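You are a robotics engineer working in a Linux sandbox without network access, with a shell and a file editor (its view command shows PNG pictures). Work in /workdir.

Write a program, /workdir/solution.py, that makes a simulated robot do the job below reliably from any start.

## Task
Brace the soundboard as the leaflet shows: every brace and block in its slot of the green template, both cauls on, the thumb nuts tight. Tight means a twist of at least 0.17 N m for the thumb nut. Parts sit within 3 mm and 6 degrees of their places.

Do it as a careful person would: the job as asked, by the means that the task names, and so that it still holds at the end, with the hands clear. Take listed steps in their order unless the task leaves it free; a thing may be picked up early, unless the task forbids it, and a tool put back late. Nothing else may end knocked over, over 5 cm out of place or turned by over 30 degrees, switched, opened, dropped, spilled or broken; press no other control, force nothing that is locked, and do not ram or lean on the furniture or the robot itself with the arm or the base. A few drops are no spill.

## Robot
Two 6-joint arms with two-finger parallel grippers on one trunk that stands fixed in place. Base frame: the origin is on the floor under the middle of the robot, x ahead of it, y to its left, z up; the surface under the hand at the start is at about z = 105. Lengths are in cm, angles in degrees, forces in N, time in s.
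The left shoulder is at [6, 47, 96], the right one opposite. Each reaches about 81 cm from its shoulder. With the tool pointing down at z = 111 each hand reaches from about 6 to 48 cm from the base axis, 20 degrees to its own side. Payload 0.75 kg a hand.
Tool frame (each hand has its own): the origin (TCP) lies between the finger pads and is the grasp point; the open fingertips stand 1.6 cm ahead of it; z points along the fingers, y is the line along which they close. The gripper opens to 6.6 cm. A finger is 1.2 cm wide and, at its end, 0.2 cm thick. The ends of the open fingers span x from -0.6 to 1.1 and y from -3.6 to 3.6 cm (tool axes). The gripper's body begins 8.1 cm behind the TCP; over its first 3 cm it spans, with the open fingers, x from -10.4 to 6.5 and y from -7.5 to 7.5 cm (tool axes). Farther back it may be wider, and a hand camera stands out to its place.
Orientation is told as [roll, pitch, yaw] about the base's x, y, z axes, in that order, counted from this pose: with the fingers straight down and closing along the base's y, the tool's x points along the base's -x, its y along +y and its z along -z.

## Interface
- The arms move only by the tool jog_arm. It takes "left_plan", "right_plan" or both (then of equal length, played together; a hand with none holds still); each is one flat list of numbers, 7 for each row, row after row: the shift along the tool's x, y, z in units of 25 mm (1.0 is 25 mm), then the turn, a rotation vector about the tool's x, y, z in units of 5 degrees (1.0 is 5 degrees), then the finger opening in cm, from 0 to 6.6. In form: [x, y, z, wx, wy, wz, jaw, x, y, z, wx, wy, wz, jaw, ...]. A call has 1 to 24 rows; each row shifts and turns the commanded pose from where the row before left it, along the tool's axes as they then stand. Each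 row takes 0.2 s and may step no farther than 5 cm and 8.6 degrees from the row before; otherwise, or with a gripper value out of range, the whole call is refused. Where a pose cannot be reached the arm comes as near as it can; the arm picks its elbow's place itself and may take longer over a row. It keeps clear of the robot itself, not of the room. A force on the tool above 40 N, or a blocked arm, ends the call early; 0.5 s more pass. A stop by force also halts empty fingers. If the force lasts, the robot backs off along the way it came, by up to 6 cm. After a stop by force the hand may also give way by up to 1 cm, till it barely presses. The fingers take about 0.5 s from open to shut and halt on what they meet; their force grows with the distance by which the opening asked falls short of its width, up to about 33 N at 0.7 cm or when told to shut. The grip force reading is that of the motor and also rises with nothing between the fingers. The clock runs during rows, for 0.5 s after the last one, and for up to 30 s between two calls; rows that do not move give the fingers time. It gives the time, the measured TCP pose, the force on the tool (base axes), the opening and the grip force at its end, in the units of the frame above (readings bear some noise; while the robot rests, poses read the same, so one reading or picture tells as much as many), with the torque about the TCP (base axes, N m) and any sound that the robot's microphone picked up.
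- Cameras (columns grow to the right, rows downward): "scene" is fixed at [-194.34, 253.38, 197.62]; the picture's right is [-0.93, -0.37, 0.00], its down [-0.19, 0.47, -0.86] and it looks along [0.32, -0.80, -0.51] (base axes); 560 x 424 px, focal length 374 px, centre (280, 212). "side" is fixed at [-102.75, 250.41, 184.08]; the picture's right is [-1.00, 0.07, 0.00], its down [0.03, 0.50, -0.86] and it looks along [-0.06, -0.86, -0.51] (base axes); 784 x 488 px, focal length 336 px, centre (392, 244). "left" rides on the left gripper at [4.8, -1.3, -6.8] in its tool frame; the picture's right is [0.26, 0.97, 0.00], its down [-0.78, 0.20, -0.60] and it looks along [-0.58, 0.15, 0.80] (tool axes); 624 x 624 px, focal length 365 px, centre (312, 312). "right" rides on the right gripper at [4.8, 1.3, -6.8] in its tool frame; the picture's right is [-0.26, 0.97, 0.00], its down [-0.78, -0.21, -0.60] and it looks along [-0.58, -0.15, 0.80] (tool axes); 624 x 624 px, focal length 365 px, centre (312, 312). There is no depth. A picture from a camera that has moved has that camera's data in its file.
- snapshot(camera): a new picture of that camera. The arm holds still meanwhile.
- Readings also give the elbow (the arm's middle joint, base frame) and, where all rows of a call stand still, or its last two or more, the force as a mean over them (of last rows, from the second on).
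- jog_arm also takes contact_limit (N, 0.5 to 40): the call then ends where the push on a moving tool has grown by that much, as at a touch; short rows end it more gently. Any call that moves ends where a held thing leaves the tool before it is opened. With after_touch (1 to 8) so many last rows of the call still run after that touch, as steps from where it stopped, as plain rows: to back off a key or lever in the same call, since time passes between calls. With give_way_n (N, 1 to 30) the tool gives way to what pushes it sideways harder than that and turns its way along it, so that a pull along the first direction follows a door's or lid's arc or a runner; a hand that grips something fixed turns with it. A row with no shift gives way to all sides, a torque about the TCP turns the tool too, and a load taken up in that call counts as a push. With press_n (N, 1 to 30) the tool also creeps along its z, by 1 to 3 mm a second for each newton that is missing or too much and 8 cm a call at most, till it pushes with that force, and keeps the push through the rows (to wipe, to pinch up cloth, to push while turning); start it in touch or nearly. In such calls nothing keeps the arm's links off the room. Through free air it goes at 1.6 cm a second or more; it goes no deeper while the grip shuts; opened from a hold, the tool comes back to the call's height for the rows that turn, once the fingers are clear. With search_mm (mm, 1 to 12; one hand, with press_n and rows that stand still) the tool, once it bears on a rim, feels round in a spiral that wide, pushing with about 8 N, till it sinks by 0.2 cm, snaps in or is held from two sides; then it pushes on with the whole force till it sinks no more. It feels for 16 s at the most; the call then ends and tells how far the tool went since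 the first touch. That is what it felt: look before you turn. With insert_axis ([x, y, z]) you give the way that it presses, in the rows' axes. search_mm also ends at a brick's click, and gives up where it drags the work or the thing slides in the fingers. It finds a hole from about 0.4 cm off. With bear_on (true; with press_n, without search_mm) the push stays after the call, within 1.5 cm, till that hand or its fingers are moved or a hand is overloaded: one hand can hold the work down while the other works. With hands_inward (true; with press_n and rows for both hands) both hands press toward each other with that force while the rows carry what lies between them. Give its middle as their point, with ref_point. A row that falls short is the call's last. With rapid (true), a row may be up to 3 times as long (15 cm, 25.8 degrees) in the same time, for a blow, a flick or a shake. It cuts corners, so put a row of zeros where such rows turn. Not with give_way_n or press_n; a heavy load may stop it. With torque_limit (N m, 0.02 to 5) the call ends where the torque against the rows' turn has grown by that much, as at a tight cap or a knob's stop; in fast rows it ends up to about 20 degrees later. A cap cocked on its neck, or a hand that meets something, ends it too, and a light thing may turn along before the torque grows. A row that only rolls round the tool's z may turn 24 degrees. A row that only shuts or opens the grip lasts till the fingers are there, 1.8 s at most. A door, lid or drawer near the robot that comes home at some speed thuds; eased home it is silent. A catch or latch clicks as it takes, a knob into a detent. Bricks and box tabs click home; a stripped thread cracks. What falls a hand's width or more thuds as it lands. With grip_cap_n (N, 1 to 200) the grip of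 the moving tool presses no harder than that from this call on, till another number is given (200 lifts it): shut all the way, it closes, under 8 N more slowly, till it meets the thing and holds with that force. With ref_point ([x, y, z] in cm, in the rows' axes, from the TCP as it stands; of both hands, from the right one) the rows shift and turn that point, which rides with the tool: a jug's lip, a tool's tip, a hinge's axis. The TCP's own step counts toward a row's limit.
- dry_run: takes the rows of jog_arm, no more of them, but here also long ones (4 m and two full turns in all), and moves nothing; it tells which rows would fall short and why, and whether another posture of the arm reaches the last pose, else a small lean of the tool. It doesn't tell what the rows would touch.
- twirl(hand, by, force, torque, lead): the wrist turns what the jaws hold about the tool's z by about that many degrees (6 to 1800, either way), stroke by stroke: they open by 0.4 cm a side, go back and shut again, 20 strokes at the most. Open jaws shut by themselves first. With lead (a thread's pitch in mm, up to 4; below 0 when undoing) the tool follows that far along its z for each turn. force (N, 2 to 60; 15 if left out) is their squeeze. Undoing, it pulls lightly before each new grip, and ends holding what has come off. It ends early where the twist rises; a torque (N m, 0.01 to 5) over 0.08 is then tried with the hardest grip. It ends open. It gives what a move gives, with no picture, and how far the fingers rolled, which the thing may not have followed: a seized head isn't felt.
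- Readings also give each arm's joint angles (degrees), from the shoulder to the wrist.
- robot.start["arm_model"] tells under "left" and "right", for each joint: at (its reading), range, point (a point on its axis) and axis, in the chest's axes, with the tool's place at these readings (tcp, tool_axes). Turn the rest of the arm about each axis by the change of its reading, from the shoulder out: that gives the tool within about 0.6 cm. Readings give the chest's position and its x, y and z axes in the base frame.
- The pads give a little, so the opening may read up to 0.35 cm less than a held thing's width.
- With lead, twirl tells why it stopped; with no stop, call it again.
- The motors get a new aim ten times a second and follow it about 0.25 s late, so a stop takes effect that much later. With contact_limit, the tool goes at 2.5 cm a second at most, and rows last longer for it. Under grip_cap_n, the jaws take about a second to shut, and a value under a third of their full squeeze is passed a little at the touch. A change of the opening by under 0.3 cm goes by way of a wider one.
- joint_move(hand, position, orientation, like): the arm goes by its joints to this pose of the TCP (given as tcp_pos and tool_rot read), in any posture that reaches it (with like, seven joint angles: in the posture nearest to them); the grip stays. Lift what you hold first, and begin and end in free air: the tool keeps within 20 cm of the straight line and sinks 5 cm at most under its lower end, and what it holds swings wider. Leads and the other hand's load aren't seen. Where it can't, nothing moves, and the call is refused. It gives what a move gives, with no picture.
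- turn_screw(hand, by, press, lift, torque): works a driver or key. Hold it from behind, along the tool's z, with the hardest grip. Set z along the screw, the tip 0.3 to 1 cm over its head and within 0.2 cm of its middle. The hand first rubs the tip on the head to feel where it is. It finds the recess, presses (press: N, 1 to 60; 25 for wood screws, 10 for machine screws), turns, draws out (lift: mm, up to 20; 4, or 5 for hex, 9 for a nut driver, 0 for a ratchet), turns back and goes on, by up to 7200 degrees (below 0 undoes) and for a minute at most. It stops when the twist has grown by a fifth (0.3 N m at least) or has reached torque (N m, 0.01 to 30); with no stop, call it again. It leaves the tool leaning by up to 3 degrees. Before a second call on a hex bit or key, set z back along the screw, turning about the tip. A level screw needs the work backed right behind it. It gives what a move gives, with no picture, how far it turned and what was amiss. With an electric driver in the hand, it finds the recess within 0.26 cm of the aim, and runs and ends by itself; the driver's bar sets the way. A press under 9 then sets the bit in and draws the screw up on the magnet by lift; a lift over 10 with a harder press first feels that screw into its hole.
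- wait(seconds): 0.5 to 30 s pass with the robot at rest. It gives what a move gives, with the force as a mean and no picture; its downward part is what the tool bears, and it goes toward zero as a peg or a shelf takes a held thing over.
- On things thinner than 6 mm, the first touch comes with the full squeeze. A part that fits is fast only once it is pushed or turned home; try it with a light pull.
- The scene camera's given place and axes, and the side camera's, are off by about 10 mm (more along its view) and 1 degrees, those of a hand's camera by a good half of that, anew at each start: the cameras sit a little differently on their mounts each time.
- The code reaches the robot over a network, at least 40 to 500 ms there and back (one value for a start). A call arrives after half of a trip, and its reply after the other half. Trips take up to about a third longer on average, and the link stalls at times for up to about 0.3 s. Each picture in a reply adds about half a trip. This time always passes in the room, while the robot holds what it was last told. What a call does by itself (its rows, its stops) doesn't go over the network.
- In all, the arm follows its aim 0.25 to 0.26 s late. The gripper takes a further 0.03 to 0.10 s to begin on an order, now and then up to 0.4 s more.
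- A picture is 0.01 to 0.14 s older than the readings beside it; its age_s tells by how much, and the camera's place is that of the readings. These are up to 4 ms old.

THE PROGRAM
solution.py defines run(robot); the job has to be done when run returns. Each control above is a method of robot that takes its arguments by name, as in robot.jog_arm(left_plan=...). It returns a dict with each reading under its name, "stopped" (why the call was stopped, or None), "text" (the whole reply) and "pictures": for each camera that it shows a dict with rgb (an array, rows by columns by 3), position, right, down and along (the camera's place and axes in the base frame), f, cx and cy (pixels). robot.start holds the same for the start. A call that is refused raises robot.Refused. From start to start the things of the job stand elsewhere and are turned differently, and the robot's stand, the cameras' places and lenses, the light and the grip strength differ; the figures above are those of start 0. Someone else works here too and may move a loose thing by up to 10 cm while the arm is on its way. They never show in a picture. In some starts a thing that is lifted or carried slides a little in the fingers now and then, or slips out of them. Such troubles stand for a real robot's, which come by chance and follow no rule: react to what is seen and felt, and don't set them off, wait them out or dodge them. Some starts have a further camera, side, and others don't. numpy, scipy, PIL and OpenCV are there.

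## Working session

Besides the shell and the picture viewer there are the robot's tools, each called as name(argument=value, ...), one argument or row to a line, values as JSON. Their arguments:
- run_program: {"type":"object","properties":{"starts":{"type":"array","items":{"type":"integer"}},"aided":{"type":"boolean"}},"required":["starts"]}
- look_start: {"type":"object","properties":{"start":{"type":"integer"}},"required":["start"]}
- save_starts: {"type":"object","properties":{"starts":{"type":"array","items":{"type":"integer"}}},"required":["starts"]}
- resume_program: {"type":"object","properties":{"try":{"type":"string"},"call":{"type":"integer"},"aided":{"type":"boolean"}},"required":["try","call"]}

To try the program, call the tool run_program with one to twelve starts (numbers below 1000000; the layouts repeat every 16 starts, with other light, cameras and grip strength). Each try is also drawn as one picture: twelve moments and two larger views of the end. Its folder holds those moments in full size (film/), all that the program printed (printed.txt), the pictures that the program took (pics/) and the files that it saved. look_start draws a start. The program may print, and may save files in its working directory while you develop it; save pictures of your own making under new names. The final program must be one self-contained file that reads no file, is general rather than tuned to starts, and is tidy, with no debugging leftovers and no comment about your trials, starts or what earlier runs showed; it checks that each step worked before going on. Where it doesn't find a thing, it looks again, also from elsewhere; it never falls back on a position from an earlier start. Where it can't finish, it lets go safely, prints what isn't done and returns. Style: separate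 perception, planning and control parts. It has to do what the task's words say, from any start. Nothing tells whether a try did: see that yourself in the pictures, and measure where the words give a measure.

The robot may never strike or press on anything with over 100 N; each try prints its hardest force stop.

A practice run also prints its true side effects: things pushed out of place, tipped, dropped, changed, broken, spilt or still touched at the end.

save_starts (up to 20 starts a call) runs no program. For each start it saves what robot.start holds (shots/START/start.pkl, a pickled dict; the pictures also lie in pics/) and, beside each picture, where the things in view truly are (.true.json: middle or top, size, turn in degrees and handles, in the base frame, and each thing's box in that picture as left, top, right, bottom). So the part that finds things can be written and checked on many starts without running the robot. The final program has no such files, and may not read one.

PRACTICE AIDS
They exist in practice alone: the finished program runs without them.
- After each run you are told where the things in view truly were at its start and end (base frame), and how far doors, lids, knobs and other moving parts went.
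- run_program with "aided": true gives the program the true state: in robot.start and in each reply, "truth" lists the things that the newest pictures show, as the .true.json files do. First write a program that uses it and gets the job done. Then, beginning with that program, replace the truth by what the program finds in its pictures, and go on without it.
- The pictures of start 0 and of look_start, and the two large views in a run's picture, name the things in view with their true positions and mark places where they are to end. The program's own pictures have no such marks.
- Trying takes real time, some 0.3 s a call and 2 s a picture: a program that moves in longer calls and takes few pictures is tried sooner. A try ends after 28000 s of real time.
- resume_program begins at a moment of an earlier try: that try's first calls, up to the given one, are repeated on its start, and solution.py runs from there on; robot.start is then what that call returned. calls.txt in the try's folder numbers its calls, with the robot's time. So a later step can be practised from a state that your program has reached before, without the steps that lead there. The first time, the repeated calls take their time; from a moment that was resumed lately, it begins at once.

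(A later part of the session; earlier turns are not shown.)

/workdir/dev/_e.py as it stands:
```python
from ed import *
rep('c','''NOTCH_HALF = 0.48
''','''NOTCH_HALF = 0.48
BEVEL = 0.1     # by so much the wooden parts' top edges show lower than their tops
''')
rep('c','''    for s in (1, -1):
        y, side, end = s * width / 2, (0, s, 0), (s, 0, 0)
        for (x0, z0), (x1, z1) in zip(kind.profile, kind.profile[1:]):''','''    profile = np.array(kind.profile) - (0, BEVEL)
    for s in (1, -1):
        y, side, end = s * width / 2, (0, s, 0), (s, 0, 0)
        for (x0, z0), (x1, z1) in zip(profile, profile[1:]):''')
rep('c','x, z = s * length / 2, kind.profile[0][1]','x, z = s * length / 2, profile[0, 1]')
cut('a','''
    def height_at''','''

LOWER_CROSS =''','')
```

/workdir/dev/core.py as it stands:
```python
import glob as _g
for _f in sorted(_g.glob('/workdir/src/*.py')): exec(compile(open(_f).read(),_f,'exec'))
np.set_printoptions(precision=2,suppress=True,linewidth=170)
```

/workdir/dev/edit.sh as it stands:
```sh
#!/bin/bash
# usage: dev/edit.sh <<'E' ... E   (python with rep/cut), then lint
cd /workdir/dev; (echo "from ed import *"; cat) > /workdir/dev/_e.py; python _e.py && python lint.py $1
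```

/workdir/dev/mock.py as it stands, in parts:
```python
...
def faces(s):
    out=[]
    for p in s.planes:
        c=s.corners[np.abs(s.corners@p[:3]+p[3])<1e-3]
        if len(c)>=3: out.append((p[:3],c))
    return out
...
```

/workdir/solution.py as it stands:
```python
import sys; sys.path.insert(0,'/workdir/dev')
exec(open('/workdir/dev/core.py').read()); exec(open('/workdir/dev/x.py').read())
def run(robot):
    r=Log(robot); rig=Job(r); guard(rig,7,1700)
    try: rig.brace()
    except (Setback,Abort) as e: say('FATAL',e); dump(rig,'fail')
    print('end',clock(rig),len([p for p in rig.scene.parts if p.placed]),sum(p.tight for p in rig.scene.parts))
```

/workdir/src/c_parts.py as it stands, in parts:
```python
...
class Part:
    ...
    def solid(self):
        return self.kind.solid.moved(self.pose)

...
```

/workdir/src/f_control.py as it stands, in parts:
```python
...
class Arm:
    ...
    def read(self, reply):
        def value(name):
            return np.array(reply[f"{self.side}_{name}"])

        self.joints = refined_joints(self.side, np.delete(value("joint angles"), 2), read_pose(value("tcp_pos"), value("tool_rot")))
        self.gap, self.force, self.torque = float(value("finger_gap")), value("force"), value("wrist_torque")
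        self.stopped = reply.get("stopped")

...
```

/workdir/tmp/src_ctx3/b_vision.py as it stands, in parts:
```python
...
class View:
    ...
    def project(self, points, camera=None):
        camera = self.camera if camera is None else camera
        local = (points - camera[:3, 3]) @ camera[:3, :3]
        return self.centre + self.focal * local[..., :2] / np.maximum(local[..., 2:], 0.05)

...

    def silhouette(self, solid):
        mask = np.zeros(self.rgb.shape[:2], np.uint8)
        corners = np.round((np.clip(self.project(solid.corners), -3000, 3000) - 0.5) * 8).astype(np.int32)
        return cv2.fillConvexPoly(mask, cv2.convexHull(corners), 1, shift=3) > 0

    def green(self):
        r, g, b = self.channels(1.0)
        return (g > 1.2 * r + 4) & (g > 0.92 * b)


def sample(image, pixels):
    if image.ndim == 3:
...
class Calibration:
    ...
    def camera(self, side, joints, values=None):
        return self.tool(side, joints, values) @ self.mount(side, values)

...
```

```bash
cd /workdir && cat dev/mock.py dev/explib.py dev/rv.py dev/logs.py; tail -30 tmp/mock0/notes.txt | cut -c1-200
```

```text
"""offline stand-in for the robot: python mock.py LAYOUT [trouble...]; runs solution.py in tmp/mockN"""
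import sys,os,pickle,runpy,time,types
import numpy as np, cv2
sys.path.insert(0,'/workdir/dev')
exec(open('/workdir/dev/core.py').read())
LAY=pickle.load(open('/workdir/dev/layouts.pkl','rb'))
COL={'brace':(205,180,160),'block':(140,88,78),'caul':(92,66,60),'nut':(150,122,45)}
def faces(s):
    out=[]
    for p in s.planes:
        c=s.corners[np.abs(s.corners@p[:3]+p[3])<1e-3]
        if len(c)>=3: out.append((p[:3],c))
    return out
_g=np.mgrid[-25:25:.025,-25:25:.025].transpose(1,2,0)+.0125
_f='/workdir/tmp/mocktex.npy'
if not os.path.exists(_f):
    o=np.zeros((2000,2000),'u1'); cv2.fillPoly(o,[np.round((template_outline(.3)[0][:,::-1]+25)*40-.5).astype('i4')],1)
    gr=(o>0)&(np.linalg.norm(_g-SOUND_HOLE[:2],axis=-1)>SOUND_HOLE[2])
    for k,x,y,a in SLOTS: gr&=(np.abs((_g-(x,y))@rot(2,a)[:2,:2])>(np.array(k.size[:2])+(SLOT_PLAY[::-1] if k.family=='block' else SLOT_PLAY))/2).any(-1)
    np.save(_f,gr+2*cv2.dilate(o,cv2.getStructuringElement(2,(57,57))))
TEX=np.load(_f)
class Refused(Exception): pass
class Mock:
    Refused=Refused
    def __init__(s,lay,troubles=()):
        T=LAY[lay]; b=[t for t in T if t['name']=='bracing board']; c=b[0]['centre'] if b else [50,2]
        s.board=flat_pose(c[0],c[1]+.5,0,0); s.home=s.board.copy(); s.parts=[]; s.t=0; s.troubles=list(troubles); s.rng=np.random.default_rng(lay); s.picks=0
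        for t in T:
            k=[k for k in KINDS if k.name in t['name']]
            if k: s.parts.append(types.SimpleNamespace(kind=k[0],pose=flat_pose(*t['centre'][:2],80,t['yaw']+90*(k[0].family=='block')),slot=None,angle=0))
        if sum(p.kind is NUT for p in s.parts)<4: s.parts.append(types.SimpleNamespace(kind=NUT,pose=flat_pose(*{2:(52,-51),5:(47,-44),10:(44,-49),12:(31,-44)}[lay],80,0),slot=None,angle=0))
        s.cmd={'left':tool_pose((37.6,25.85,104.75)),'right':tool_pose((37,-65.9,108.4))}
        s.tool=dict(s.cmd); s.gap={k:6.6 for k in SIDES}; s.held={k:None for k in SIDES}; s.tz={k:0. for k in SIDES}
        s.aim={k:backward(k,s.cmd[k])[0] for k in SIDES}; s.rising={k:np.zeros(6,bool) for k in SIDES}; s.start=s.reply()
    def truth(s):
        return [dict(name=p.kind.name,centre=carry(p.pose,(0,0,p.kind.size[2]/2)).round(1).tolist(),yaw=round(yaw_of(p.pose)),tilt=round(tilt_of(p.pose)),foot_top_z=[round(p.pose[2,3],1),0]) for p in s.parts]+[dict(name='bracing board',centre=s.board[:3,3].round(1).tolist(),yaw=round(yaw_of(s.board)),tilt=0,foot_top_z=[80,0])]
    def reply(s,stopped=None,text=''):
        r=dict(clock=round(s.t,1),stopped=stopped,text=text,pictures={},truth=s.truth())
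        for k in SIDES:
            r.update({k+'_tcp_pos':s.tool[k][:3,3].round(2).tolist(),k+'_tool_rot':np.round(pose_angles(s.tool[k]),1).tolist(),k+'_force':[0,0,0],k+'_wrist_torque':[0,0,s.tz[k]+.05],
              k+'_finger_gap':s.gap[k],k+'_joint angles':np.insert(backward(k,s.tool[k])[0],2,0).round(1).tolist()})
        return r
    def support(s,p,T):
        for n,(k,G) in enumerate(PLACES):
            G=s.board@G
            if k is p.kind and all(q.slot!=n for q in s.parts if q is not p) and np.linalg.norm(G[:2,3]-T[:2,3])<(.12 if k is NUT else .25) and (k is NUT or abs(G[:3,0]@T[:3,0])>.99) and (not k.notch or G[:3,0]@T[:3,0]>0): return G[2,3]+.53*(k is NUT),n
        L=carry(inverse(s.board),T[:3,3])
        if p.kind in(NUT,CAUL) and min(abs(L[1]+2),abs(L[1]+14.2))<1 and abs(abs(L[0])-13.8*(p.kind is NUT))<1: return 86.5,None
        if abs(L[0])<16.8 and abs(L[1]+.5)<22.5: return (83.95 if p.kind is UPPER_CROSS and np.hypot(L[0]-1.6,L[1]+.4)<1.5 else 82.7),None
        return 80,None
    def go(s,k,cmd,jaw,o):
        q,spare=backward(k,cmd); text=''
        if spare<0: text='out of reach'; cmd=forward(k,q)
        s.cmd[k]=cmd; ch=q-s.aim[k]; s.aim[k]=q; s.rising[k]=np.where(abs(ch)>.005,ch>0,s.rising[k])
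        a=types.SimpleNamespace(side=k,rising=np.ones(6,bool),trim=0); lo=Arm.lag(a,q); a.rising=~a.rising; hi=Arm.lag(a,q)
        old=s.tool[k]; T=forward(k,np.clip(backward(k,old)[0],q+lo,q+hi)); h=s.held[k]; stop=None; s.tz[k]=0
        if h and jaw>s.gap[k]+.1:
            if h[0]=='part': s.drop(h[1],True)
            s.held[k]=h=None
        if h and h[0]=='part':
            p=h[1]; P=T@h[2]
            if p.slot is not None and P[2,3]<p.z0+.3: G=s.board@PLACES[p.slot][1]; T=shifted(T,(G[:3,3]-P[:3,3])*(1,1,0)); P=T@h[2]
            else: p.slot=None
            z,n=s.support(p,P)
            if P[2,3]<z+.2 and n is not None: p.slot=n; p.z0=z
            if P[2,3]<z: T=shifted(T,UP*(z-P[2,3])+(old[:3,3]-T[:3,3])*(.7,.7,0)*(n is None))
            p.pose=T@h[2]
            if 'slip%d'%s.picks in s.troubles and np.linalg.norm(p.pose[:2,3]-h[3])>6:
                s.troubles.remove('slip%d'%s.picks); s.drop(p,False); s.held[k]=None; s.gap[k]=0.; stop='the held thing left the tool'
        elif h and h[0]=='board':
            d=(T[:3,3]-old[:3,3])*(1,1,0); s.board=shifted(s.board,d)
            for p in s.parts:
                if p.pose[2,3]>81.5: p.pose=shifted(p.pose,d)
        elif h and h[0]=='nut':
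            p=h[1]; p.angle-=turn_vector(T[:3,:3]@old[:3,:3].T)[2]; s.tz[k]=max(0,p.angle-2180)*.02
            p.pose=shifted(s.board@PLACES[p.slot][1],UP*.53*max(0,1-p.angle/2180))
            if s.tz[k]>o.get('torque_limit',9): stop='torque'
        s.tool[k]=T
        if not s.held[k]:
            if jaw<s.gap[k]-.1: s.grasp(k,jaw)
            else: s.gap[k]=jaw
        return stop,text
    def drop(s,p,gently):
        z,n=s.support(p,p.pose); p.slot=n if gently else None
        if p.slot is None: p.pose=laid_flat(p.pose,z)
        else: G=s.board@PLACES[n][1]; p.pose=shifted(G if G[:3,0]@p.pose[:3,0]>0 else G@HALF_TURN,UP*(z-G[2,3]))
    def grasp(s,k,jaw):
        T=s.tool[k]; line=carry(T,np.c_[np.full(41,PAD_X),np.linspace(-1,1,41)*s.gap[k]/2,np.full(41,1.3)]); s.gap[k]=jaw
        for p in s.parts:
            if p.kind.solid.moved(p.pose).clearance(line).min()<0:
                y=np.abs(T[:3,1]@p.pose[:3,0])>.8 and p.kind.family=='block'; s.gap[k]=p.kind.size[0 if y else 1]-.12
                if p.slot is not None and p.kind is NUT: s.held[k]=('nut',p)
                elif p.slot is not None and p.kind is CAUL: s.held[k]=('board',)
                else:
                    H=inverse(T)@p.pose; ax=0 if y else 1
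                    if p.kind is not NUT:
                        v=H[:3,ax]*np.sign(H[1,ax]); c=carry(inverse(H),(PAD_X,0,1.3)); c[ax]=0
                        H=pose((PAD_X,0,1.3),turn(np.degrees(np.arcsin(np.linalg.norm(np.cross(v,(0,1,0)))))*unit(np.cross(v,(0,1,0))))@H[:3,:3])@pose(-c)
                    s.picks+=1; p.z0=p.pose[2,3]; s.held[k]=('part',p,H,p.pose[:2,3].copy())
                return
        if min(x.moved(s.board).clearance(line).min() for x in STUD_SOLIDS)<0: s.gap[k]=1.48; s.held[k]=('board',)
    def jog_arm(s,left_plan=None,right_plan=None,**o):
        k='left' if left_plan else 'right'; R=np.reshape(left_plan or right_plan,(-1,7)); m=3 if o.get('rapid') else 1; text=''
        if len(R)>24 or (np.linalg.norm(R[:,:3],axis=1)>2*m).any() or (np.linalg.norm(R[:,3:6],axis=1)*5>8.6*m).any() or (R[:,6]<0).any() or (R[:,6]>6.6).any() or not np.isfinite(R).all(): raise Refused('bad rows')
        for r in R:
            s.t+=.2; stop,t=s.go(k,nudged(s.cmd[k],r[:6]*np.repeat([2.5,5],3)),r[6],o); text+=t
            if stop: break
            tip=carry(s.tool[k],(0,0,1.6))
            if 'move%d'%s.picks in s.troubles and not s.held[k] and tip[2]<86:
                for p in [p for p in s.parts if p.pose[2,3]<81 and np.linalg.norm(p.pose[:3,3]-tip)<6][:1]:
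                    for _ in range(99):
                        P=shifted(p.pose,rot(2,s.rng.uniform(0,360))[:,0]*s.rng.uniform(4,10)); pts=carry(P,PART_SKIN[p.kind])
                        if (carry(inverse(s.home),pts)[:,0]>-20).all() and min(x.clearance(pts).min() for x in [BOARD_SOLID.moved(s.board)]+[q.kind.solid.moved(q.pose) for q in s.parts if q is not p])>1: p.pose=P; s.troubles.remove('move%d'%s.picks); break
        s.t+=.8; return s.reply(stop,text)
    def joint_move(s,hand,position,orientation,like):
        s.go(hand,read_pose(position,orientation),0 if s.held[hand] else s.gap[hand],{}); s.t+=1; return s.reply()
    def snapshot(s,camera):
        C=s.tool[camera]@camera_mount(camera); e=C[:3,3]; N=624; f=365.
        u,v=np.meshgrid(np.arange(N,dtype='f4')+.5,np.arange(N,dtype='f4')+.5); D=np.dstack([(u-312)/f,(v-312)/f,u*0+1])@C[:3,:3].T.astype('f4')
        def at(z,B):
            t=(z-e[2])/np.minimum(D[...,2],-1e-3); return (e[:2]-B[:2,3]+D[...,:2]*t[...,None])@B[:2,:2]
        im=np.zeros((N,N,3),'u1')+np.uint8((120,120,125)); P=at(80,s.home); im[(abs(P[...,0]-8.7)<30)&(abs(P[...,1]+.5)<62.5)]=(155,108,66)
        def put(z,col,test): im[test(at(z,s.board))]=col
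        def tex(P): I=np.clip((P+25)*40,0,1999).astype(int); return TEX[I[...,0],I[...,1]]
        for z,c in((80.5,(70,50,35)),(81.2,(70,50,35)),(82,(120,86,64))): put(z,c,lambda P:(abs(P[...,0])<16.8)&(abs(P[...,1]+.5)<22.5))
        put(82.35,(200,188,172),lambda P:tex(P)>=2)
        for z in(82.35,82.5): put(z,(48,98,80),lambda P:tex(P)%2==1)
        put(82.7,(58,118,96),lambda P:tex(P)%2==1)
        B=[(x.moved(s.board),(190,190,195),0) for x in STUD_SOLIDS]
        for p in s.parts:
            k=p.kind; lo=.35*(p.slot is not None and p.slot<13 and not any(h and h[0]=='part' and h[1] is p for h in s.held.values())); c=k.solid.corners.copy(); c[:,2]=np.maximum(c[:,2],lo)
            if k.family in('brace','caul'): c[c[:,2]>.5,2]-=.1
            B.append((Solid(c).moved(p.pose),COL[k.family],p))
        B.sort(key=lambda b:(round(b[0].corners[:,2].min()*1.2),-np.linalg.norm(b[0].corners.mean(0)-e)))
        B+=[(x.moved(s.tool[camera]),(30,30,33),0) for sh in(FINGER_WEDGE,FINGER_ROOT) for x in finger_solids(s.gap[camera],sh)]
        def poly(c,col):
            L=(c-e)@C[:3,:3]
            if L[:,2].max()>.3: cv2.fillConvexPoly(im,cv2.convexHull(np.round((np.clip(312+f*L[:,:2]/np.maximum(L[:,2:],.05),-9000,9000)-.5)*16).astype('i4')),[float(x) for x in col],8,4)
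        for S,col,p in B:
            if p and ((S.corners-e)@C[:3,2]).min()<.5: continue
            for n,c in faces(S):
                if n@(e-c[0])>0: poly(c,np.array(col)*(.78+.22*n[2]+.06*n[0]))
            if p:
                k=p.kind; h=k.size[2]-.1*(k is not NUT); ring=cylinder(1,0,1).corners[::2]
                for x,r in {NUT:[(0,.32)],CAUL:[(13.8,.4),(-13.8,.4)]}.get(k,[]): poly(carry(p.pose,ring*r+(x,0,h)),(45,32,28))
                if k is LOWER_CROSS: poly(carry(p.pose,np.array([(k.notch+a,b,h) for a in(-.48,.48) for b in(-.45,.45)])),(140,120,105))
                if k is UPPER_CROSS: y=.45*np.sign(carry(inverse(p.pose),e)[1]); poly(carry(p.pose,np.array([(k.notch+a,y,b) for a in(-.48,.48) for b in(0,.8)])),(80,60,50))
        im=np.clip(cv2.GaussianBlur(im.astype('f4'),(0,0),.8)+s.rng.normal(0,1,im.shape),0,255).astype('u1'); s.t+=.3; cv2.imwrite('last.png',im[:,:,::-1])
        return dict(text='',truth=s.truth(),pictures={camera:dict(rgb=im,position=e.tolist(),right=C[:3,0].tolist(),down=C[:3,1].tolist(),along=C[:3,2].tolist(),f=f,cx=312,cy=312)})
if __name__=='__main__':
    lay=int(sys.argv[1]); d='/workdir/tmp/mock%d'%lay; os.system('rm -rf %s; mkdir -p %s'%(d,d)); os.chdir(d); m=Mock(lay,sys.argv[2:]); t=time.time()
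    try: runpy.run_path(os.environ.get('SOL','/workdir/solution.py'))['run'](m)
    finally: print('mock',lay,'%.0fs real'%(time.time()-t),'clock %.0f'%m.t,'unplaced',[p.kind.name for p in m.parts if p.slot is None],'nuts',[round(p.angle) for p in m.parts if p.kind is NUT],'board',(m.board-m.home)[:2,3].round(1),m.troubles)
import numpy as np, pickle, time
from kin import *
class Log:
    def __init__(s,robot):
        s.n=0; s.r=robot; s.Refused=robot.Refused; s.start=robot.start; s.last=robot.start; s.f=open('log.pkl','wb'); s.put('start',{},robot.start); s.t0=time.time()
    def put(s,n,k,a):
        b=dict(a); b.pop('text',None) if n=='snapshot' else None
        b['pictures']={c:{x:y for x,y in p.items() if x!='rgb'} for c,p in a.get('pictures',{}).items()}
        pickle.dump((n,k,b),s.f); s.f.flush()
    def __getattr__(s,n):
        def f(**k):
            s.n+=1; a=getattr(s.r,n)(**k); s.put(n,k,a)
            if 'clock' in a: s.last=a
            if n=='snapshot': s.truth=a.get('truth') or []
            return a
        return f
class Arm:
    def __init__(s,robot,side):
        s.r=robot; s.side=side; s.jaw=6.6; s.sync()
    def get(s,k): return s.r.last[s.side+'_'+k]
    def sync(s): s.p=np.array(s.get('tcp_pos')); s.R=rpy(s.get('tool_rot'))
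    def rows(s,p,R,jaw=None,step=2.5,ang=6):
        if jaw is not None: s.jaw=jaw
        rv=Rot.from_matrix(s.R.T@R).as_rotvec(degrees=True)
        n=int(max(1,np.ceil(np.linalg.norm(p-s.p)/step),np.ceil(np.linalg.norm(rv)/ang)))
        d=(p-s.p)/n; out=[]
        for i in range(n):
            out.append(list(s.R.T@d/2.5)+list(rv/n/5)+[s.jaw])
            s.R=s.R@Rot.from_rotvec(rv/n,degrees=True).as_matrix(); s.p=s.p+d
        return out
    def go(s,p,r,jaw=None,step=2.5,ang=6,hold=0,quiet=False,**k):
        R=rpy(r) if np.shape(r)==(3,) else r
        p=np.array(p,float)
        if ik(s.side,p,R) is None: print('UNREACHABLE',p,r)
        rows=s.rows(p,R,jaw,step,ang)+[[0]*6+[s.jaw]]*hold
        while rows:
            a=s.r.jog_arm(**{s.side+'_plan':[float(x) for r_ in rows[:24] for x in r_]},**k); rows=rows[24:]
            if a['stopped']: break
        if not quiet: print('GO',s.side,p.round(2),to_rpy(R).round(1),'->',s.get('tcp_pos'),s.get('tool_rot'),'F',s.get('force'),'q',s.get('joint angles'),'gap',s.get('finger_gap'),s.get('grasp_force'),a['stopped'],a['clock'])
        return a
    def snap(s): return s.r.snapshot(camera=s.side)
def pose(yaw,pitch,roll=0):
    return rz(yaw)@ry(pitch)@rx(roll)@R0
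"""views of a finished run, located with a dumped calibration"""
from off import *
from mont import *
import pickle,glob,os
_c=os.getcwd(); os.chdir('/workdir/tmp'); exec(open('/workdir/dev/x.py').read()); os.chdir(_c)
def run_views(d,pk,which=None):
    sc=Scene(); restore_scene(sc,pickle.load(open(d+'/'+pk+'.pkl','rb')))
    files=sorted(glob.glob(d+'/pics/*.png'),key=lambda f:int(os.path.basename(f).split('_')[0])); snaps=[]; last=None
    for n,k,a in load(d):
        if 'clock' in a: last=a
        if n=='snapshot': snaps.append((k['camera'],dict(a['pictures'][k['camera']]),last))
    V=[]
    for i,((side,p,last),f) in enumerate(zip(snaps,files[-len(snaps):])):
        if which is not None and i not in which and i-len(snaps) not in which: continue
        p['file']=f; v=mkview(side,p,last); sc.locate(v); v.file=f; V.append(v)
    return sc,V
def draw(v,kind,at,im=None,col=(255,0,0),k=1,**kw):
    im=cv2.resize(v.rgb[:,:,::-1],None,fx=k,fy=k,interpolation=cv2.INTER_CUBIC) if im is None else im
    pts=part_edges(v,kind,at,**kw)[0]
    for q in v.project(carry(at,pts)): cv2.circle(im,tuple(np.round(q*k-.5).astype(int)),1,col,-1)
    return im
def crop(im,c,h,k=1):
    x,y=np.round(np.array(c)*k).astype(int); h=int(h*k); im=cv2.copyMakeBorder(im,h,h,h,h,0); x=np.clip(x,0,im.shape[1]-2*h); y=np.clip(y,0,im.shape[0]-2*h)
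    return im[y:y+2*h,x:x+2*h]
import off as _o; _o.say=lambda *a:print(*a); _o.f6=f6
import pickle, numpy as np, cv2, glob, os
def load(d):
    out=[]
    with open(d+'/log.pkl','rb') as f:
        while True:
            try: out.append(pickle.load(f))
            except EOFError: break
    return out
def shots(d):
    """list of (side, picture dict with rgb, last reading, index)"""
    log=load(d); out=[]; last=None
    files=sorted(glob.glob(d+'/pics/*.png'),key=lambda f:int(os.path.basename(f).split('_')[0]))
    files=[f for f in files if not os.path.basename(f).startswith('000')]
    i=0
    for n,k,a in log:
        if 'clock' in a: last=a
        if n=='snapshot':
            c=k['camera']; p=dict(a['pictures'][c]); p['file']=files[i]; i+=1
            out.append((c,p,last,a.get('truth')))
    return out
def rgb(p): return cv2.imread(p['file'])[:,:,::-1].copy()
def things(d):
    o={}
    for n,k,a in load(d):
        t=a.get('truth')
        if t is None: continue
        for x in (t['things'] if isinstance(t,dict) else t): o[(x['name'],tuple(x['centre']))]=x
    return list(o.values())
  pic 720
  board None 
  pic 722
  board None 
  pic 725
  board None 
  pic 727
  board None 
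  pic 729
  board None 
  pic 731
closer ['caul'] 64.19 11.54 80.00 15.0
  board -0.05 -0.00 -0.01 0.01 0.06 0.04 
  pic 733
closer ['caul'] 82.52 40.11 80.00 9.12409161059213
  board None 
  pic 735
closer ['caul'] 63.30 24.40 80.00 5.43656805548793
  board None 
  pic 737
closer ['caul'] 63.30 -13.10 80.00 5.0
  board None 
  pic 740
closer ['caul'] 80.40 -52.70 80.00 5.0
  board None 
  pic 742
SETBACK no caul is in reach 1201.7
DUMP s8 call 742 clock 1201.7
FATAL too many setbacks
DUMP fail call 742 clock 1201.7
```

```bash
cd /workdir && grep -n "carry\|SETBACK\|DUMP\|track" tmp/mock0/notes.txt | tail -48 | cut -c1-170; ls tmp/mock0; cat dev/off.py | head -60
```

```text
310: carry tail block 40.11 -46.09 83.25 r(u0 l10)>l(u0 l10) t 573.7
313:  track ('-0.01 0.03 -0.84', '0.01 0.01 0.21', '0.77')
321:  track ('-0.03 0.03 -0.58', '0.01 0.01 0.25', '0.71')
322: carry tail block 35.48 -3.08 85.95 l(u0 l10) t 600.2
325:  track ('-0.00 -0.04 1.27', '0.01 0.01 0.30', '0.58')
342:DUMP p12 call 360 clock 632.0
345:  track ('-0.01 0.15 0.15', '0.04 0.01 0.08', '0.48')
346: carry caul 47.82 -27.85 80.70 r(u-3 l30) t 637.3
349:  track ('0.41 0.25 1.20', '0.10 0.23 0.97', '0.05')
350:SETBACK the caul isn't where it was 640.0
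351:DUMP s1 call 365 clock 640.0
389:  track ('-0.01 0.14 0.10', '0.03 0.01 0.08', '0.49')
390: carry caul 47.85 -27.84 80.70 r(u-2 l30) t 690.6
393:  track ('0.64 0.33 0.78', '0.10 0.23 0.98', '0.06')
394:SETBACK the caul isn't where it was 693.3
395:DUMP s2 call 406 clock 693.3
433:  track ('-0.09 0.11 0.02', '0.03 0.01 0.08', '0.49')
434: carry caul 50.97 -19.26 80.70 r(u-4 l25) t 760.7
437:  track ('-0.05 -0.08 0.01', '0.09 0.00 0.04', '0.51')
464:  track ('0.25 0.08 0.02', '0.04 0.01 0.08', '0.68')
465: carry caul 44.84 5.59 84.77 l(u0 l10) t 821.6
468:  track ('0.45 0.29 -0.96', '0.08 0.01 0.13', '0.12')
469:SETBACK the caul isn't where it was 824.3
470:DUMP s3 call 478 clock 824.3
529:  track ('-0.03 0.19 0.20', '0.03 0.01 0.08', '0.50')
530: carry caul 47.86 -27.85 80.70 r(u-1 l35) t 901.2
533:  track ('0.08 0.17 0.93', '0.11 0.23 0.98', '0.04')
534:SETBACK the caul isn't where it was 904.1
535:DUMP s4 call 532 clock 904.1
579:  track ('0.01 0.11 0.31', '0.03 0.01 0.08', '0.52')
580: carry caul 47.87 -27.87 80.70 r(u-4 l30) t 959.7
583:  track ('0.10 0.31 1.89', '0.12 0.23 0.99', '0.03')
584:SETBACK the caul isn't where it was 962.4
585:DUMP s5 call 575 clock 962.4
629:  track ('-0.05 0.14 0.08', '0.04 0.01 0.08', '0.50')
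630: carry caul 47.85 -27.84 80.70 r(u0 l35) t 1017.8
633:  track ('0.56 0.15 1.37', '0.10 0.23 0.97', '0.05')
634:SETBACK the caul isn't where it was 1020.7
635:DUMP s6 call 618 clock 1020.7
679:  track ('-0.03 0.09 0.17', '0.03 0.01 0.09', '0.55')
680: carry caul 47.84 -27.89 80.70 r(u-6 l20) t 1076.1
683:  track ('-0.21 -0.06 -0.16', '0.08 0.01 0.04', '0.66')
697:DUMP p13 call 676 clock 1108.4
733:SETBACK no caul is in reach 1152.3
734:DUMP s7 call 708 clock 1152.3
772:SETBACK no caul is in reach 1201.7
773:DUMP s8 call 742 clock 1201.7
775:DUMP fail call 742 clock 1201.7
drawn.pkl
fail.pkl
last.png
log.pkl
notes.txt
p0.pkl
p1.pkl
p10.pkl
p11.pkl
p12.pkl
p13.pkl
p2.pkl
p3.pkl
p4.pkl
p5.pkl
p6.pkl
p7.pkl
p8.pkl
p9.pkl
s1.pkl
s2.pkl
s3.pkl
s4.pkl
s5.pkl
s6.pkl
s7.pkl
s8.pkl
survey.pkl
import sys,time
from logs import *
exec(open('/workdir/dev/core.py').read())
def mkview(side,p,last):
    p=dict(p); p['rgb']=rgb(p)
    cam=pose(np.array(p['position']),Rotation.from_matrix(np.array([p['right'],p['down'],p['along']]).T).as_matrix())
    return View(side,p,backward(side,cam@inverse(camera_mount(side)))[0],last[side+'_finger_gap'])
def calibrate(d,order=None,verbose=True):
    S=shots(d); cal=Calibration(); first=True; V=[]; nf={s:0 for s in SIDES}; o=[]
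    for i in order or range(len(S)):
        side,p,last,tr=S[i]; v=mkview(side,p,last); V.append(v); v.i=i
        v.locate(cal.camera(side,v.joints),cal.mount(side))
        f=None
        if v.gap>1.4 and (nf[side]<4 or v.gap<6):
            f=sight_fingers(v,cal.mount(side),nf[side]==0)
            if f: cal.add(f); nf[side]+=1
            v.locate(cal.camera(side,v.joints),cal.mount(side))
        if first:
            b=spot_board(v); first=b is None
            if first: continue
            cal.board_guess=b
        prior=cal.camera_prior(side,v.joints); sd=np.sqrt(np.diag(np.linalg.inv(prior)))
        s=sight_board(v,cal.board(),[],[],prior,sd[3:].max()>.5)
        if s:
            e=difference(inverse(cal.board())@v.camera,s.camera); cal.add(s); o.append('%d:%.2f/%.2f'%(i,np.linalg.norm(e[:3]),np.linalg.norm(e[3:])))
        else: o.append('%d:-'%i)
    for v in V: v.locate(cal.camera(v.side,v.joints),cal.mount(v.side))
    if verbose:
        print(d[-12:],' '.join(o),nf); b=cal.board(); print('  board',b[:2,3],round(yaw_of(b),2),'rms',np.sqrt(np.mean((cal.left*2.5)**2)).round(2))
        if verbose>1:
            for s in SIDES: print('  ',cal.errors(s))
    return cal,V
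import pickle,os
LAY=pickle.load(open('/workdir/dev/layouts.pkl','rb'))
def rund(s): return '../runs/%s_start%d'%('004' if s<8 else '007',s)
def survey(s):
    f='../tmp/cal%d.pkl'%s
    if not os.path.exists(f):
        cal,V=calibrate(rund(s),[3,4,2,9,10,8,0,1,6,7]); pickle.dump((cal.values,cal.board_guess,cal.covariance),open(f,'wb'))
    cal=Calibration(); cal.values,cal.board_guess,cal.covariance=pickle.load(open(f,'rb'))
    V=[mkview(side,p,last) for side,p,last,tr in shots(rund(s))]
    for v in V: v.locate(cal.camera(v.side,v.joints),cal.mount(v.side))
    return cal,V
def true_parts(s,cal,T=None):
    T=T or LAY[s]; b=[t for t in LAY[s] if t['name']=='bracing board']; c=b[0]['centre'] if b else [50,2]
    M=cal.board()@inverse(flat_pose(c[0],c[1]+.5,0,0)); out=[]
    for t in T:
        k=[k for k in KINDS if k.name in t['name']]
        if k: out.append((k[0],M@flat_pose(*t['centre'][:2],80,t['yaw']+(90 if k[0].family=='block' else 0))))
    return out
def silhouette(v,solid):
    m=np.zeros(v.rgb.shape[:2],'u1'); cv2.fillConvexPoly(m,cv2.convexHull(np.round((v.project(solid.corners)-.5)*8).astype('i4')),1,shift=3); return m
```

```bash
cd /workdir && python - <<'E'
s=open('dev/mock.py').read()
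old=s[s.index("            L=(c-e)@C[:3,:3]\n"):s.index("            for n,c in faces(S):")]
new='''            L=(c-e)@C[:3,:3]; d=L[:,2]-.8; F,K=L[d>0],L[d<=0]
            if len(F):
                L=np.vstack([F,(F[:,None]+(d[d>0,None]/(d[d>0,None]-d[d<=0]))[...,None]*(K-F[:,None])).reshape(-1,3)])
                cv2.fillConvexPoly(im,cv2.convexHull(np.round((312+f*L[:,:2]/L[:,2:]-.5)*16).astype('i4')),[float(x) for x in col],8,4)
        for S,col,p in B:
'''
open('dev/mock.py','w').write(s.replace(old,new))
E
dev/edit.sh <<'E'
cut('b','    def silhouette(self, solid):','    def green(self):','''    def silhouette(self, solid):
        depth = (solid.corners - self.camera[:3, 3]) @ self.camera[:3, 2] - 1.0
        ahead, behind = solid.corners[depth > 0], solid.corners[depth <= 0]
        share = depth[depth > 0, None] / (depth[depth > 0, None] - depth[depth <= 0])
        corners = np.vstack([ahead, *(ahead[:, None] + share[..., None] * (behind - ahead[:, None]))])
        mask = np.zeros(self.rgb.shape[:2], np.uint8)
        if len(corners):
            cv2.fillConvexPoly(mask, cv2.convexHull(np.round((self.project(corners) - 0.5) * 8).astype(np.int32)), 1, shift=3)
        return mask > 0

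''')
E
(timeout 560 python dev/mock.py 0 > tmp/m0.out 2>&1 &) ; timeout 560 python dev/mock.py 6 > tmp/m6.out 2>&1; sleep 20; tail -5 tmp/m0.out tmp/m6.out; grep -h "SETBACK\|FATAL\| screw" tmp/mock0/notes.txt tmp/mock6/notes.txt | cut -c1-150
```

```text
ok
SETBACK the caul isn't where it was 720.1
SETBACK no caul is in reach 872.3
SETBACK no caul is in reach 928.1
SETBACK no caul is in reach 983.9
SETBACK no caul is in reach 1039.7
SETBACK no caul is in reach 1095.5
SETBACK no caul is in reach 1151.3
SETBACK no caul is in reach 1207.1
FATAL too many setbacks
SETBACK the caul isn't where it was 833.0
SETBACK the caul isn't where it was 955.0
SETBACK no caul is in reach 1050.5
SETBACK no caul is in reach 1103.6
SETBACK no caul is in reach 1156.7
SETBACK no caul is in reach 1209.8
SETBACK no caul is in reach 1262.9tail: option used in invalid context -- 5
```

```bash
cd /workdir && cat tmp/m0.out tmp/m6.out | tail; grep -n -B7 "SETBACK the caul" tmp/mock0/notes.txt tmp/mock6/notes.txt | cut -c1-170
```

```text
end 1207.1 14 0
mock 0 195s real clock 1207 unplaced ['caul', 'thumb nut', 'thumb nut', 'thumb nut', 'thumb nut'] nuts [0, 0, 0, 0] board [-5.3 -0. ] []
end 1268.2 13 0
mock 6 198s real clock 1269 unplaced ['caul', 'caul', 'thumb nut', 'thumb nut', 'thumb nut', 'thumb nut'] nuts [0, 0, 0, 0] board [-5.3  0. ] []
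tmp/mock0/notes.txt-380-  board -0.03 -0.03 0.00 -0.07 0.04 0.01 
tmp/mock0/notes.txt-381-  pic 396
tmp/mock0/notes.txt-382-  track ('0.35 0.09 -0.05', '0.04 0.01 0.07', '0.69')
tmp/mock0/notes.txt-383- carry caul 44.92 5.59 84.77 l(u0 l10) t 717.4
tmp/mock0/notes.txt-384-  board None 
tmp/mock0/notes.txt-385-  pic 398
tmp/mock0/notes.txt-386-  track ('0.36 0.17 -0.19', '0.07 0.00 0.06', '0.41')
tmp/mock0/notes.txt:387:SETBACK the caul isn't where it was 720.1
--
tmp/mock6/notes.txt-445-  board -0.00 -0.01 0.01 -0.01 0.01 -0.01 
tmp/mock6/notes.txt-446-  pic 472
tmp/mock6/notes.txt-447-  track ('0.15 -0.08 -0.20', '0.03 0.01 0.06', '0.76')
tmp/mock6/notes.txt-448- carry caul 49.57 5.58 84.77 l(u2 l15) t 830.3
tmp/mock6/notes.txt-449-  board None 
tmp/mock6/notes.txt-450-  pic 474
tmp/mock6/notes.txt-451-  track ('-0.15 0.11 -0.14', '0.11 0.00 0.05', '0.42')
tmp/mock6/notes.txt:452:SETBACK the caul isn't where it was 833.0
--
tmp/mock6/notes.txt-525-  board -0.01 0.00 -0.01 -0.00 0.01 0.02 
tmp/mock6/notes.txt-526-  pic 544
tmp/mock6/notes.txt-527-  inplace 2 -0.02 0.15 -0.15 -0.06 0.91 0.52 rise 0.39 doubt 0.04 a 0.26
tmp/mock6/notes.txt-528-  confirm inf TRUE foot 82.7 tilt 0
tmp/mock6/notes.txt-529-  board -0.00 -0.02 0.01 -0.02 0.01 0.00 
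tmp/mock6/notes.txt-530-  pic 547
tmp/mock6/notes.txt-531-  track ('-0.15 0.05 -0.34', '0.04 0.01 0.08', '0.43')
tmp/mock6/notes.txt:532:SETBACK the caul isn't where it was 955.0
```

```bash
cd /workdir && sed -n 346,383p tmp/mock0/notes.txt | grep -v "pic\|board" | cut -c1-170; grep -h "track" runs/017_start0/notes.txt runs/023_start*/notes.txt | awk '{print $NF}' | tr -d "')" | sort | uniq -c | head -20 | tr '\n' ' '
```

```text
  inplace 2 -0.01 -0.01 0.10 -0.23 0.19 0.06 rise 0.11 doubt 0.01 a 0.82
  confirm 0.11 TRUE foot 82.4 tilt 0
DUMP p12 call 366 clock 651.2
  track ('0.02 0.15 0.15', '0.03 0.01 0.08', '0.51')
 carry caul 47.84 -27.85 80.70 r(u-3 l30) t 656.5
  track ('-0.23 -0.09 -0.04', '0.08 0.00 0.04', '0.52')
  hold [-0.09 0.04 0.09 -0.27 -0.07 -0.03 | 0.91] [0.13 0.05 0.12 -0.12 -0.22 0.04 | 0.86]
   hover -0.01 0.00 -0.00 0.02 0.04 -0.01
   sway (0.25, 0.25, 0) 0.4
   work23 -0.48 -0.18 2.69 -0.59 2.55 -0.44 [0 0 0] T 86.5/3
   hover 0.01 0.00 0.00 0.00 -0.05 -0.02
   sway (0.25, 0.25, 0) 0.0
   work23 -0.63 -0.11 2.69 -0.52 2.55 -0.41 [0 0 0] T 86.5/3
   hover -0.01 -0.01 -0.00 0.01 0.05 -0.02
   sway (0.25, 0.25, 0) -1.0
   work23 0.01 0.01 1.99 -0.00 -0.05 0.08 [0 0 0] T 85.8/0
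   work16 -0.89 0.47 2.68 1.96 1.32 -0.03 [0 0 0] T 86.5/3
   work16 -1.22 0.51 1.31 1.07 2.94 -0.05 [0 0 0] T 85.1/3
   work16 -1.31 0.40 -0.68 0.66 3.24 -0.28 [0 0 0] T 83.1/3
  inplace 1 0.09 0.01 -0.88 0.41 -0.09 -0.25 rise 0.90 doubt 0.11 a 0.86
  confirm 0.90 TRUE foot 82.7 tilt 0
  inplace 2 0.10 -0.06 -0.82 0.21 -0.12 -0.29 rise 0.86 doubt 0.05 a 0.51
  confirm inf TRUE foot 82.7 tilt 0
  track ('0.35 0.09 -0.05', '0.04 0.01 0.07', '0.69')
 carry caul 44.92 5.59 84.77 l(u0 l10) t 717.4
      1 0.65       1 0.70       1 0.71       1 0.72       3 0.74       1 0.79       2 0.80       1 0.82       1 0.83       1 0.85       1 0.87       3 0.89       2 0.90       2 0.93       2 0.94       1 0.95       8 0.96       3 0.97       1 0.98       3 0.99 
```

```bash
cd /workdir && python - <<'E'
s=open('dev/mock.py').read()
s=s.replace("if p.slot is not None and P[2,3]<p.z0+.3:","top=86.5 if p.kind in(NUT,CAUL) else 83.95 if p.kind is UPPER_CROSS else 82.7\n            if p.slot is not None and P[2,3]<top:")
s=s.replace("if P[2,3]<z+.2 and n is not None:","if P[2,3]<top and n is not None:")
s=s.replace("'caul':(92,66,60)","'caul':(100,66,56)").replace("(.78+.22*n[2]+.06*n[0])","(.66+.34*n[2]+.06*n[0])")
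open('dev/mock.py','w').write(s)
E
(timeout 570 python dev/mock.py 0 > tmp/m0.out 2>&1 &) ; timeout 560 python dev/mock.py 6 > tmp/m6.out 2>&1; sleep 5; cat tmp/m0.out tmp/m6.out | tail -20; grep -h "SETBACK\|FATAL\| screw" tmp/mock0/notes.txt tmp/mock6/notes.txt | cut -c1-150
```

```text
end 1599.8 19 4
mock 0 125s real clock 1600 unplaced [] nuts [2197, 2199, 2197, 2196] board [-3. -0.] []
end 1732.8 19 3
mock 6 153s real clock 1733 unplaced [] nuts [2197, 2196, 1400, 2197] board [-5.3 -5.7] []
 screw 15 left 280 lean 0 t 728.2
 screw 17 right 280 lean 0 t 907.9
 screw 16 left 90 lean 40 t 1093.4
 screw 18 right 90 lean 35 t 1351.5
 screw 15 left 280 lean 0 t 853.9
 screw 17 right 280 lean 0 t 1031.8
 screw 16 left 60 lean 45 t 1234.5
 screw 18 right 70 lean 35 t 1572.7
FATAL clock
```

```bash
cd /workdir && sed -i 's/guard(rig,7,1700)/guard(rig,7,2300)/' solution.py && python dev/lint.py
```

```text
ok
```

run_program(
  starts=[16,18,22,24],
  aided=true,
)

```text
start 16: the program ran to its end; ended at 550 s after 269 calls; force stops 0; side effects: br x over is still touched; picture: runs/029_start16/film.png
truly, at the start (base frame, cm): lower cross brace middle [47.8, 35.2, 80.8], turned -3.0 degrees; upper cross brace middle [48.3, 38.6, 80.8], turned -1.0 degrees; long tone bar middle [45.5, 61.2, 80.6], turned -46.0 degrees; short tone bar middle [50.5, 47.2, 80.6], turned -120.0 degrees; shoulder bar middle [70.7, 51.8, 80.8], turned -65.0 degrees; finger brace middle [33.4, 32.3, 80.6], turned 0.0 degrees; short brace middle [37.1, 55.8, 80.6], turned -110.0 degrees; finger brace middle [41.9, 46.2, 80.6], turned -20.0 degrees; short brace middle [51.3, 31.6, 80.6], turned -9.0 degrees; neck block middle [56.5, -46.7, 83.0], turned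 -179.0 degrees; tail block middle [40.1, -46.1, 83.2], turned -122.0 degrees; walnut caul middle [51.1, -19.4, 80.7], turned 4.0 degrees; walnut caul middle [47.9, -28.0, 80.7], turned 1.0 degrees; thumb nut middle [49.3, -41.4, 80.7], turned -39.0 degrees; bracing board middle [50.0, 7.0, 83.3], turned -90.0 degrees
truly, at the end (base frame, cm): lower cross brace middle [42.3, 7.6, 83.1], turned -45.0 degrees; upper cross brace middle [46.0, 7.0, 92.8], turned -136.0 degrees; short tone bar middle [50.5, 47.2, 80.6], turned -120.0 degrees; shoulder bar middle [70.7, 51.8, 80.8], turned -65.0 degrees; short brace middle [62.1, -40.6, 80.6], turned -129.0 degrees; short brace middle [43.7, -35.3, 80.6], turned -48.0 degrees; neck block middle [56.5, -46.7, 83.0], turned -179.0 degrees; tail block middle [40.1, -46.1, 83.2], turned -122.0 degrees; walnut caul middle [51.1, -19.4, 80.7], turned 4.0 degrees; walnut caul middle [47.9, -28.0, 80.7], turned 1.0 degrees; thumb nut middle [49.3, -41.4, 80.7], turned -39.0 degrees; thumb nut middle [74.8, -27.2, 80.7], turned -55.0 degrees; thumb nut middle [68.3, -27.1, 80.7], turned -145.0 degrees; thumb nut middle [78.9, -34.6, 80.7], turned 43.0 degrees; bracing board middle [44.8, 6.9, 83.3], turned -90.0 degrees; leaflet middle [77.9, 7.0, 93.3], turned -90.0 degrees
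end 550.0 1 0

start 18: the program ran to its end; ended at 291 s after 139 calls; force stops 0; side effects: none; picture: runs/029_start18/film.png
truly, at the start (base frame, cm): lower cross brace middle [57.1, 47.1, 80.8], turned 159.0 degrees; upper cross brace middle [49.6, 31.8, 80.8], turned -1.0 degrees; long tone bar middle [32.3, 38.4, 80.6], turned 99.0 degrees; short tone bar middle [41.9, 36.5, 80.6], turned -164.0 degrees; shoulder bar middle [55.9, 23.2, 80.8], turned 6.0 degrees; finger brace middle [72.2, 30.0, 80.6], turned -135.0 degrees; short brace middle [72.3, 25.3, 80.6], turned -173.0 degrees; finger brace middle [39.2, 43.9, 80.6], turned -157.0 degrees; short brace middle [35.4, 26.1, 80.6], turned -43.0 degrees; short brace middle [59.9, -49.7, 80.6], turned 3.0 degrees; neck block middle [46.2, -58.3, 83.0], turned 116.0 degrees; tail block middle [51.6, -46.3, 83.2], turned 83.0 degrees; walnut caul middle [48.8, -31.1, 80.7], turned -2.0 degrees; walnut caul middle [47.9, -36.3, 80.7], turned 3.0 degrees; thumb nut middle [38.0, -50.3, 80.7], turned 44.0 degrees; bracing board middle [50.0, -3.0, 83.3], turned -90.0 degrees
truly, at the end (base frame, cm): lower cross brace middle [42.9, -2.1, 83.1], turned -46.0 degrees; upper cross brace middle [46.7, -2.8, 83.1], turned -136.0 degrees; long tone bar middle [32.3, 38.4, 80.6], turned 99.0 degrees; short tone bar middle [41.9, 36.5, 80.6], turned -164.0 degrees; shoulder bar middle [55.9, 23.2, 80.8], turned 6.0 degrees; short brace middle [72.3, 25.3, 80.6], turned -173.0 degrees; short brace middle [67.6, -46.7, 80.6], turned 23.0 degrees; short brace middle [35.4, 26.1, 80.6], turned -43.0 degrees; short brace middle [59.9, -49.7, 80.6], turned 3.0 degrees; neck block middle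 [46.2, -58.3, 83.0], turned 116.0 degrees; tail block middle [51.6, -46.3, 83.2], turned 83.0 degrees; walnut caul middle [48.8, -31.1, 80.7], turned -2.0 degrees; walnut caul middle [47.9, -36.3, 80.7], turned 3.0 degrees; thumb nut middle [56.5, -41.3, 80.7], turned 70.0 degrees; thumb nut middle [65.2, -42.5, 80.7], turned 97.0 degrees; bracing board middle [45.2, -2.9, 83.3], turned -91.0 degrees
end 290.0 2 0

start 22: the program ran to its end; ended at 2304 s after 1336 calls; force stops 4, the hardest at 44 N; side effects: none; picture: runs/029_start22/film.png
truly, at the start (base frame, cm): lower cross brace middle [65.9, 34.0, 80.8], turned 172.0 degrees; upper cross brace middle [53.3, 39.4, 80.8], turned -1.0 degrees; long tone bar middle [53.8, 51.3, 80.6], turned -14.0 degrees; short tone bar middle [78.7, 44.9, 80.6], turned -123.0 degrees; shoulder bar middle [48.4, 43.5, 80.8], turned 3.0 degrees; short brace middle [69.9, 54.5, 80.6], turned -135.0 degrees; finger brace middle [47.2, 58.6, 80.6], turned 146.0 degrees; short brace middle [37.7, 55.3, 80.6], turned -40.0 degrees; neck block middle [38.1, -39.2, 83.0], turned 155.0 degrees; tail block middle [73.6, -48.1, 83.2], turned -161.0 degrees; walnut caul middle [54.2, -19.2, 80.7], turned -2.0 degrees; walnut caul middle [55.2, -24.3, 80.7], turned 1.0 degrees; thumb nut middle [37.5, -28.6, 80.7], turned -177.0 degrees; thumb nut middle [64.5, -30.0, 80.7], turned -146.0 degrees; thumb nut middle [76.7, -31.3, 80.7], turned -132.0 degrees; bracing board middle [55.0, 7.0, 83.3], turned -90.0 degrees
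truly, at the end (base frame, cm): lower cross brace middle [45.6, 6.5, 83.1], turned -46.0 degrees; upper cross brace middle [49.5, 5.7, 83.1], turned -136.0 degrees; long tone bar middle [46.8, 14.9, 83.0], turned -22.0 degrees; shoulder bar middle [47.7, -8.0, 83.1], turned -1.0 degrees; short brace middle [52.7, -4.9, 82.9], turned -91.0 degrees; neck block middle [47.6, -12.1, 85.3], turned 89.0 degrees; tail block middle [48.3, 24.0, 85.6], turned -92.0 degrees; walnut caul middle [47.7, -8.1, 84.6], turned -1.0 degrees; walnut caul middle [47.7, 4.0, 84.6], turned -1.0 degrees; thumb nut middle [64.5, -30.0, 80.7], turned -146.0 degrees; thumb nut middle [61.7, 3.8, 86.1], turned -81.0 degrees; bracing board middle [47.9, 5.6, 83.3], turned -91.0 degrees; leaflet middle [82.9, 7.0, 93.3], turned -90.0 degrees
end 2304.0 18 2

start 24: the program ran to its end; ended at 409 s after 193 calls; force stops 0; side effects: br x over is still touched; picture: runs/029_start24/film.png
truly, at the start (base frame, cm): lower cross brace middle [53.7, 33.3, 80.8], turned 6.0 degrees; upper cross brace middle [66.5, 57.6, 80.8], turned 166.0 degrees; long tone bar middle [38.5, 60.5, 80.6], turned 44.0 degrees; short tone bar middle [50.1, 49.0, 80.6], turned -11.0 degrees; shoulder bar middle [45.9, 44.8, 80.8], turned -3.0 degrees; finger brace middle [33.6, 47.6, 80.6], turned -74.0 degrees; short brace middle [63.8, 42.4, 80.6], turned -61.0 degrees; short brace middle [69.1, -36.4, 80.6], turned -160.0 degrees; finger brace middle [52.3, 41.2, 80.6], turned -2.0 degrees; short brace middle [75.0, 37.5, 80.6], turned -84.0 degrees; short brace middle [77.6, -34.8, 80.6], turned 161.0 degrees; neck block middle [51.2, -35.2, 83.0], turned -99.0 degrees; tail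 block middle [35.4, -30.4, 83.2], turned 50.0 degrees; walnut caul middle [50.0, -18.6, 80.7], turned -1.0 degrees; walnut caul middle [61.3, -26.0, 80.7], turned 10.0 degrees; thumb nut middle [30.5, -19.7, 80.7], turned 75.0 degrees
truly, at the end (base frame, cm): lower cross brace middle [41.6, 10.1, 83.1], turned -83.0 degrees; upper cross brace middle [46.0, 6.7, 92.8], turned -135.0 degrees; long tone bar middle [38.5, 60.5, 80.6], turned 44.0 degrees; short tone bar middle [50.1, 49.0, 80.6], turned -11.0 degrees; shoulder bar middle [45.9, 44.8, 80.8], turned -3.0 degrees; short brace middle [63.8, 42.4, 80.6], turned -61.0 degrees; short brace middle [69.1, -36.4, 80.6], turned -160.0 degrees; finger brace middle [52.3, 41.2, 80.6], turned -2.0 degrees; short brace middle [77.6, -34.8, 80.6], turned 161.0 degrees; neck block middle [51.2, -35.2, 83.0], turned -99.0 degrees; tail block middle [35.4, -30.4, 83.2], turned 50.0 degrees; walnut caul middle [50.0, -18.6, 80.7], turned -1.0 degrees; walnut caul middle [61.3, -26.0, 80.7], turned 10.0 degrees; thumb nut middle [30.5, -19.7, 80.7], turned 75.0 degrees; thumb nut middle [32.4, -40.5, 80.7], turned 92.0 degrees; thumb nut middle [36.1, -51.2, 80.7], turned 34.0 degrees
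end 409.0 1 0
```

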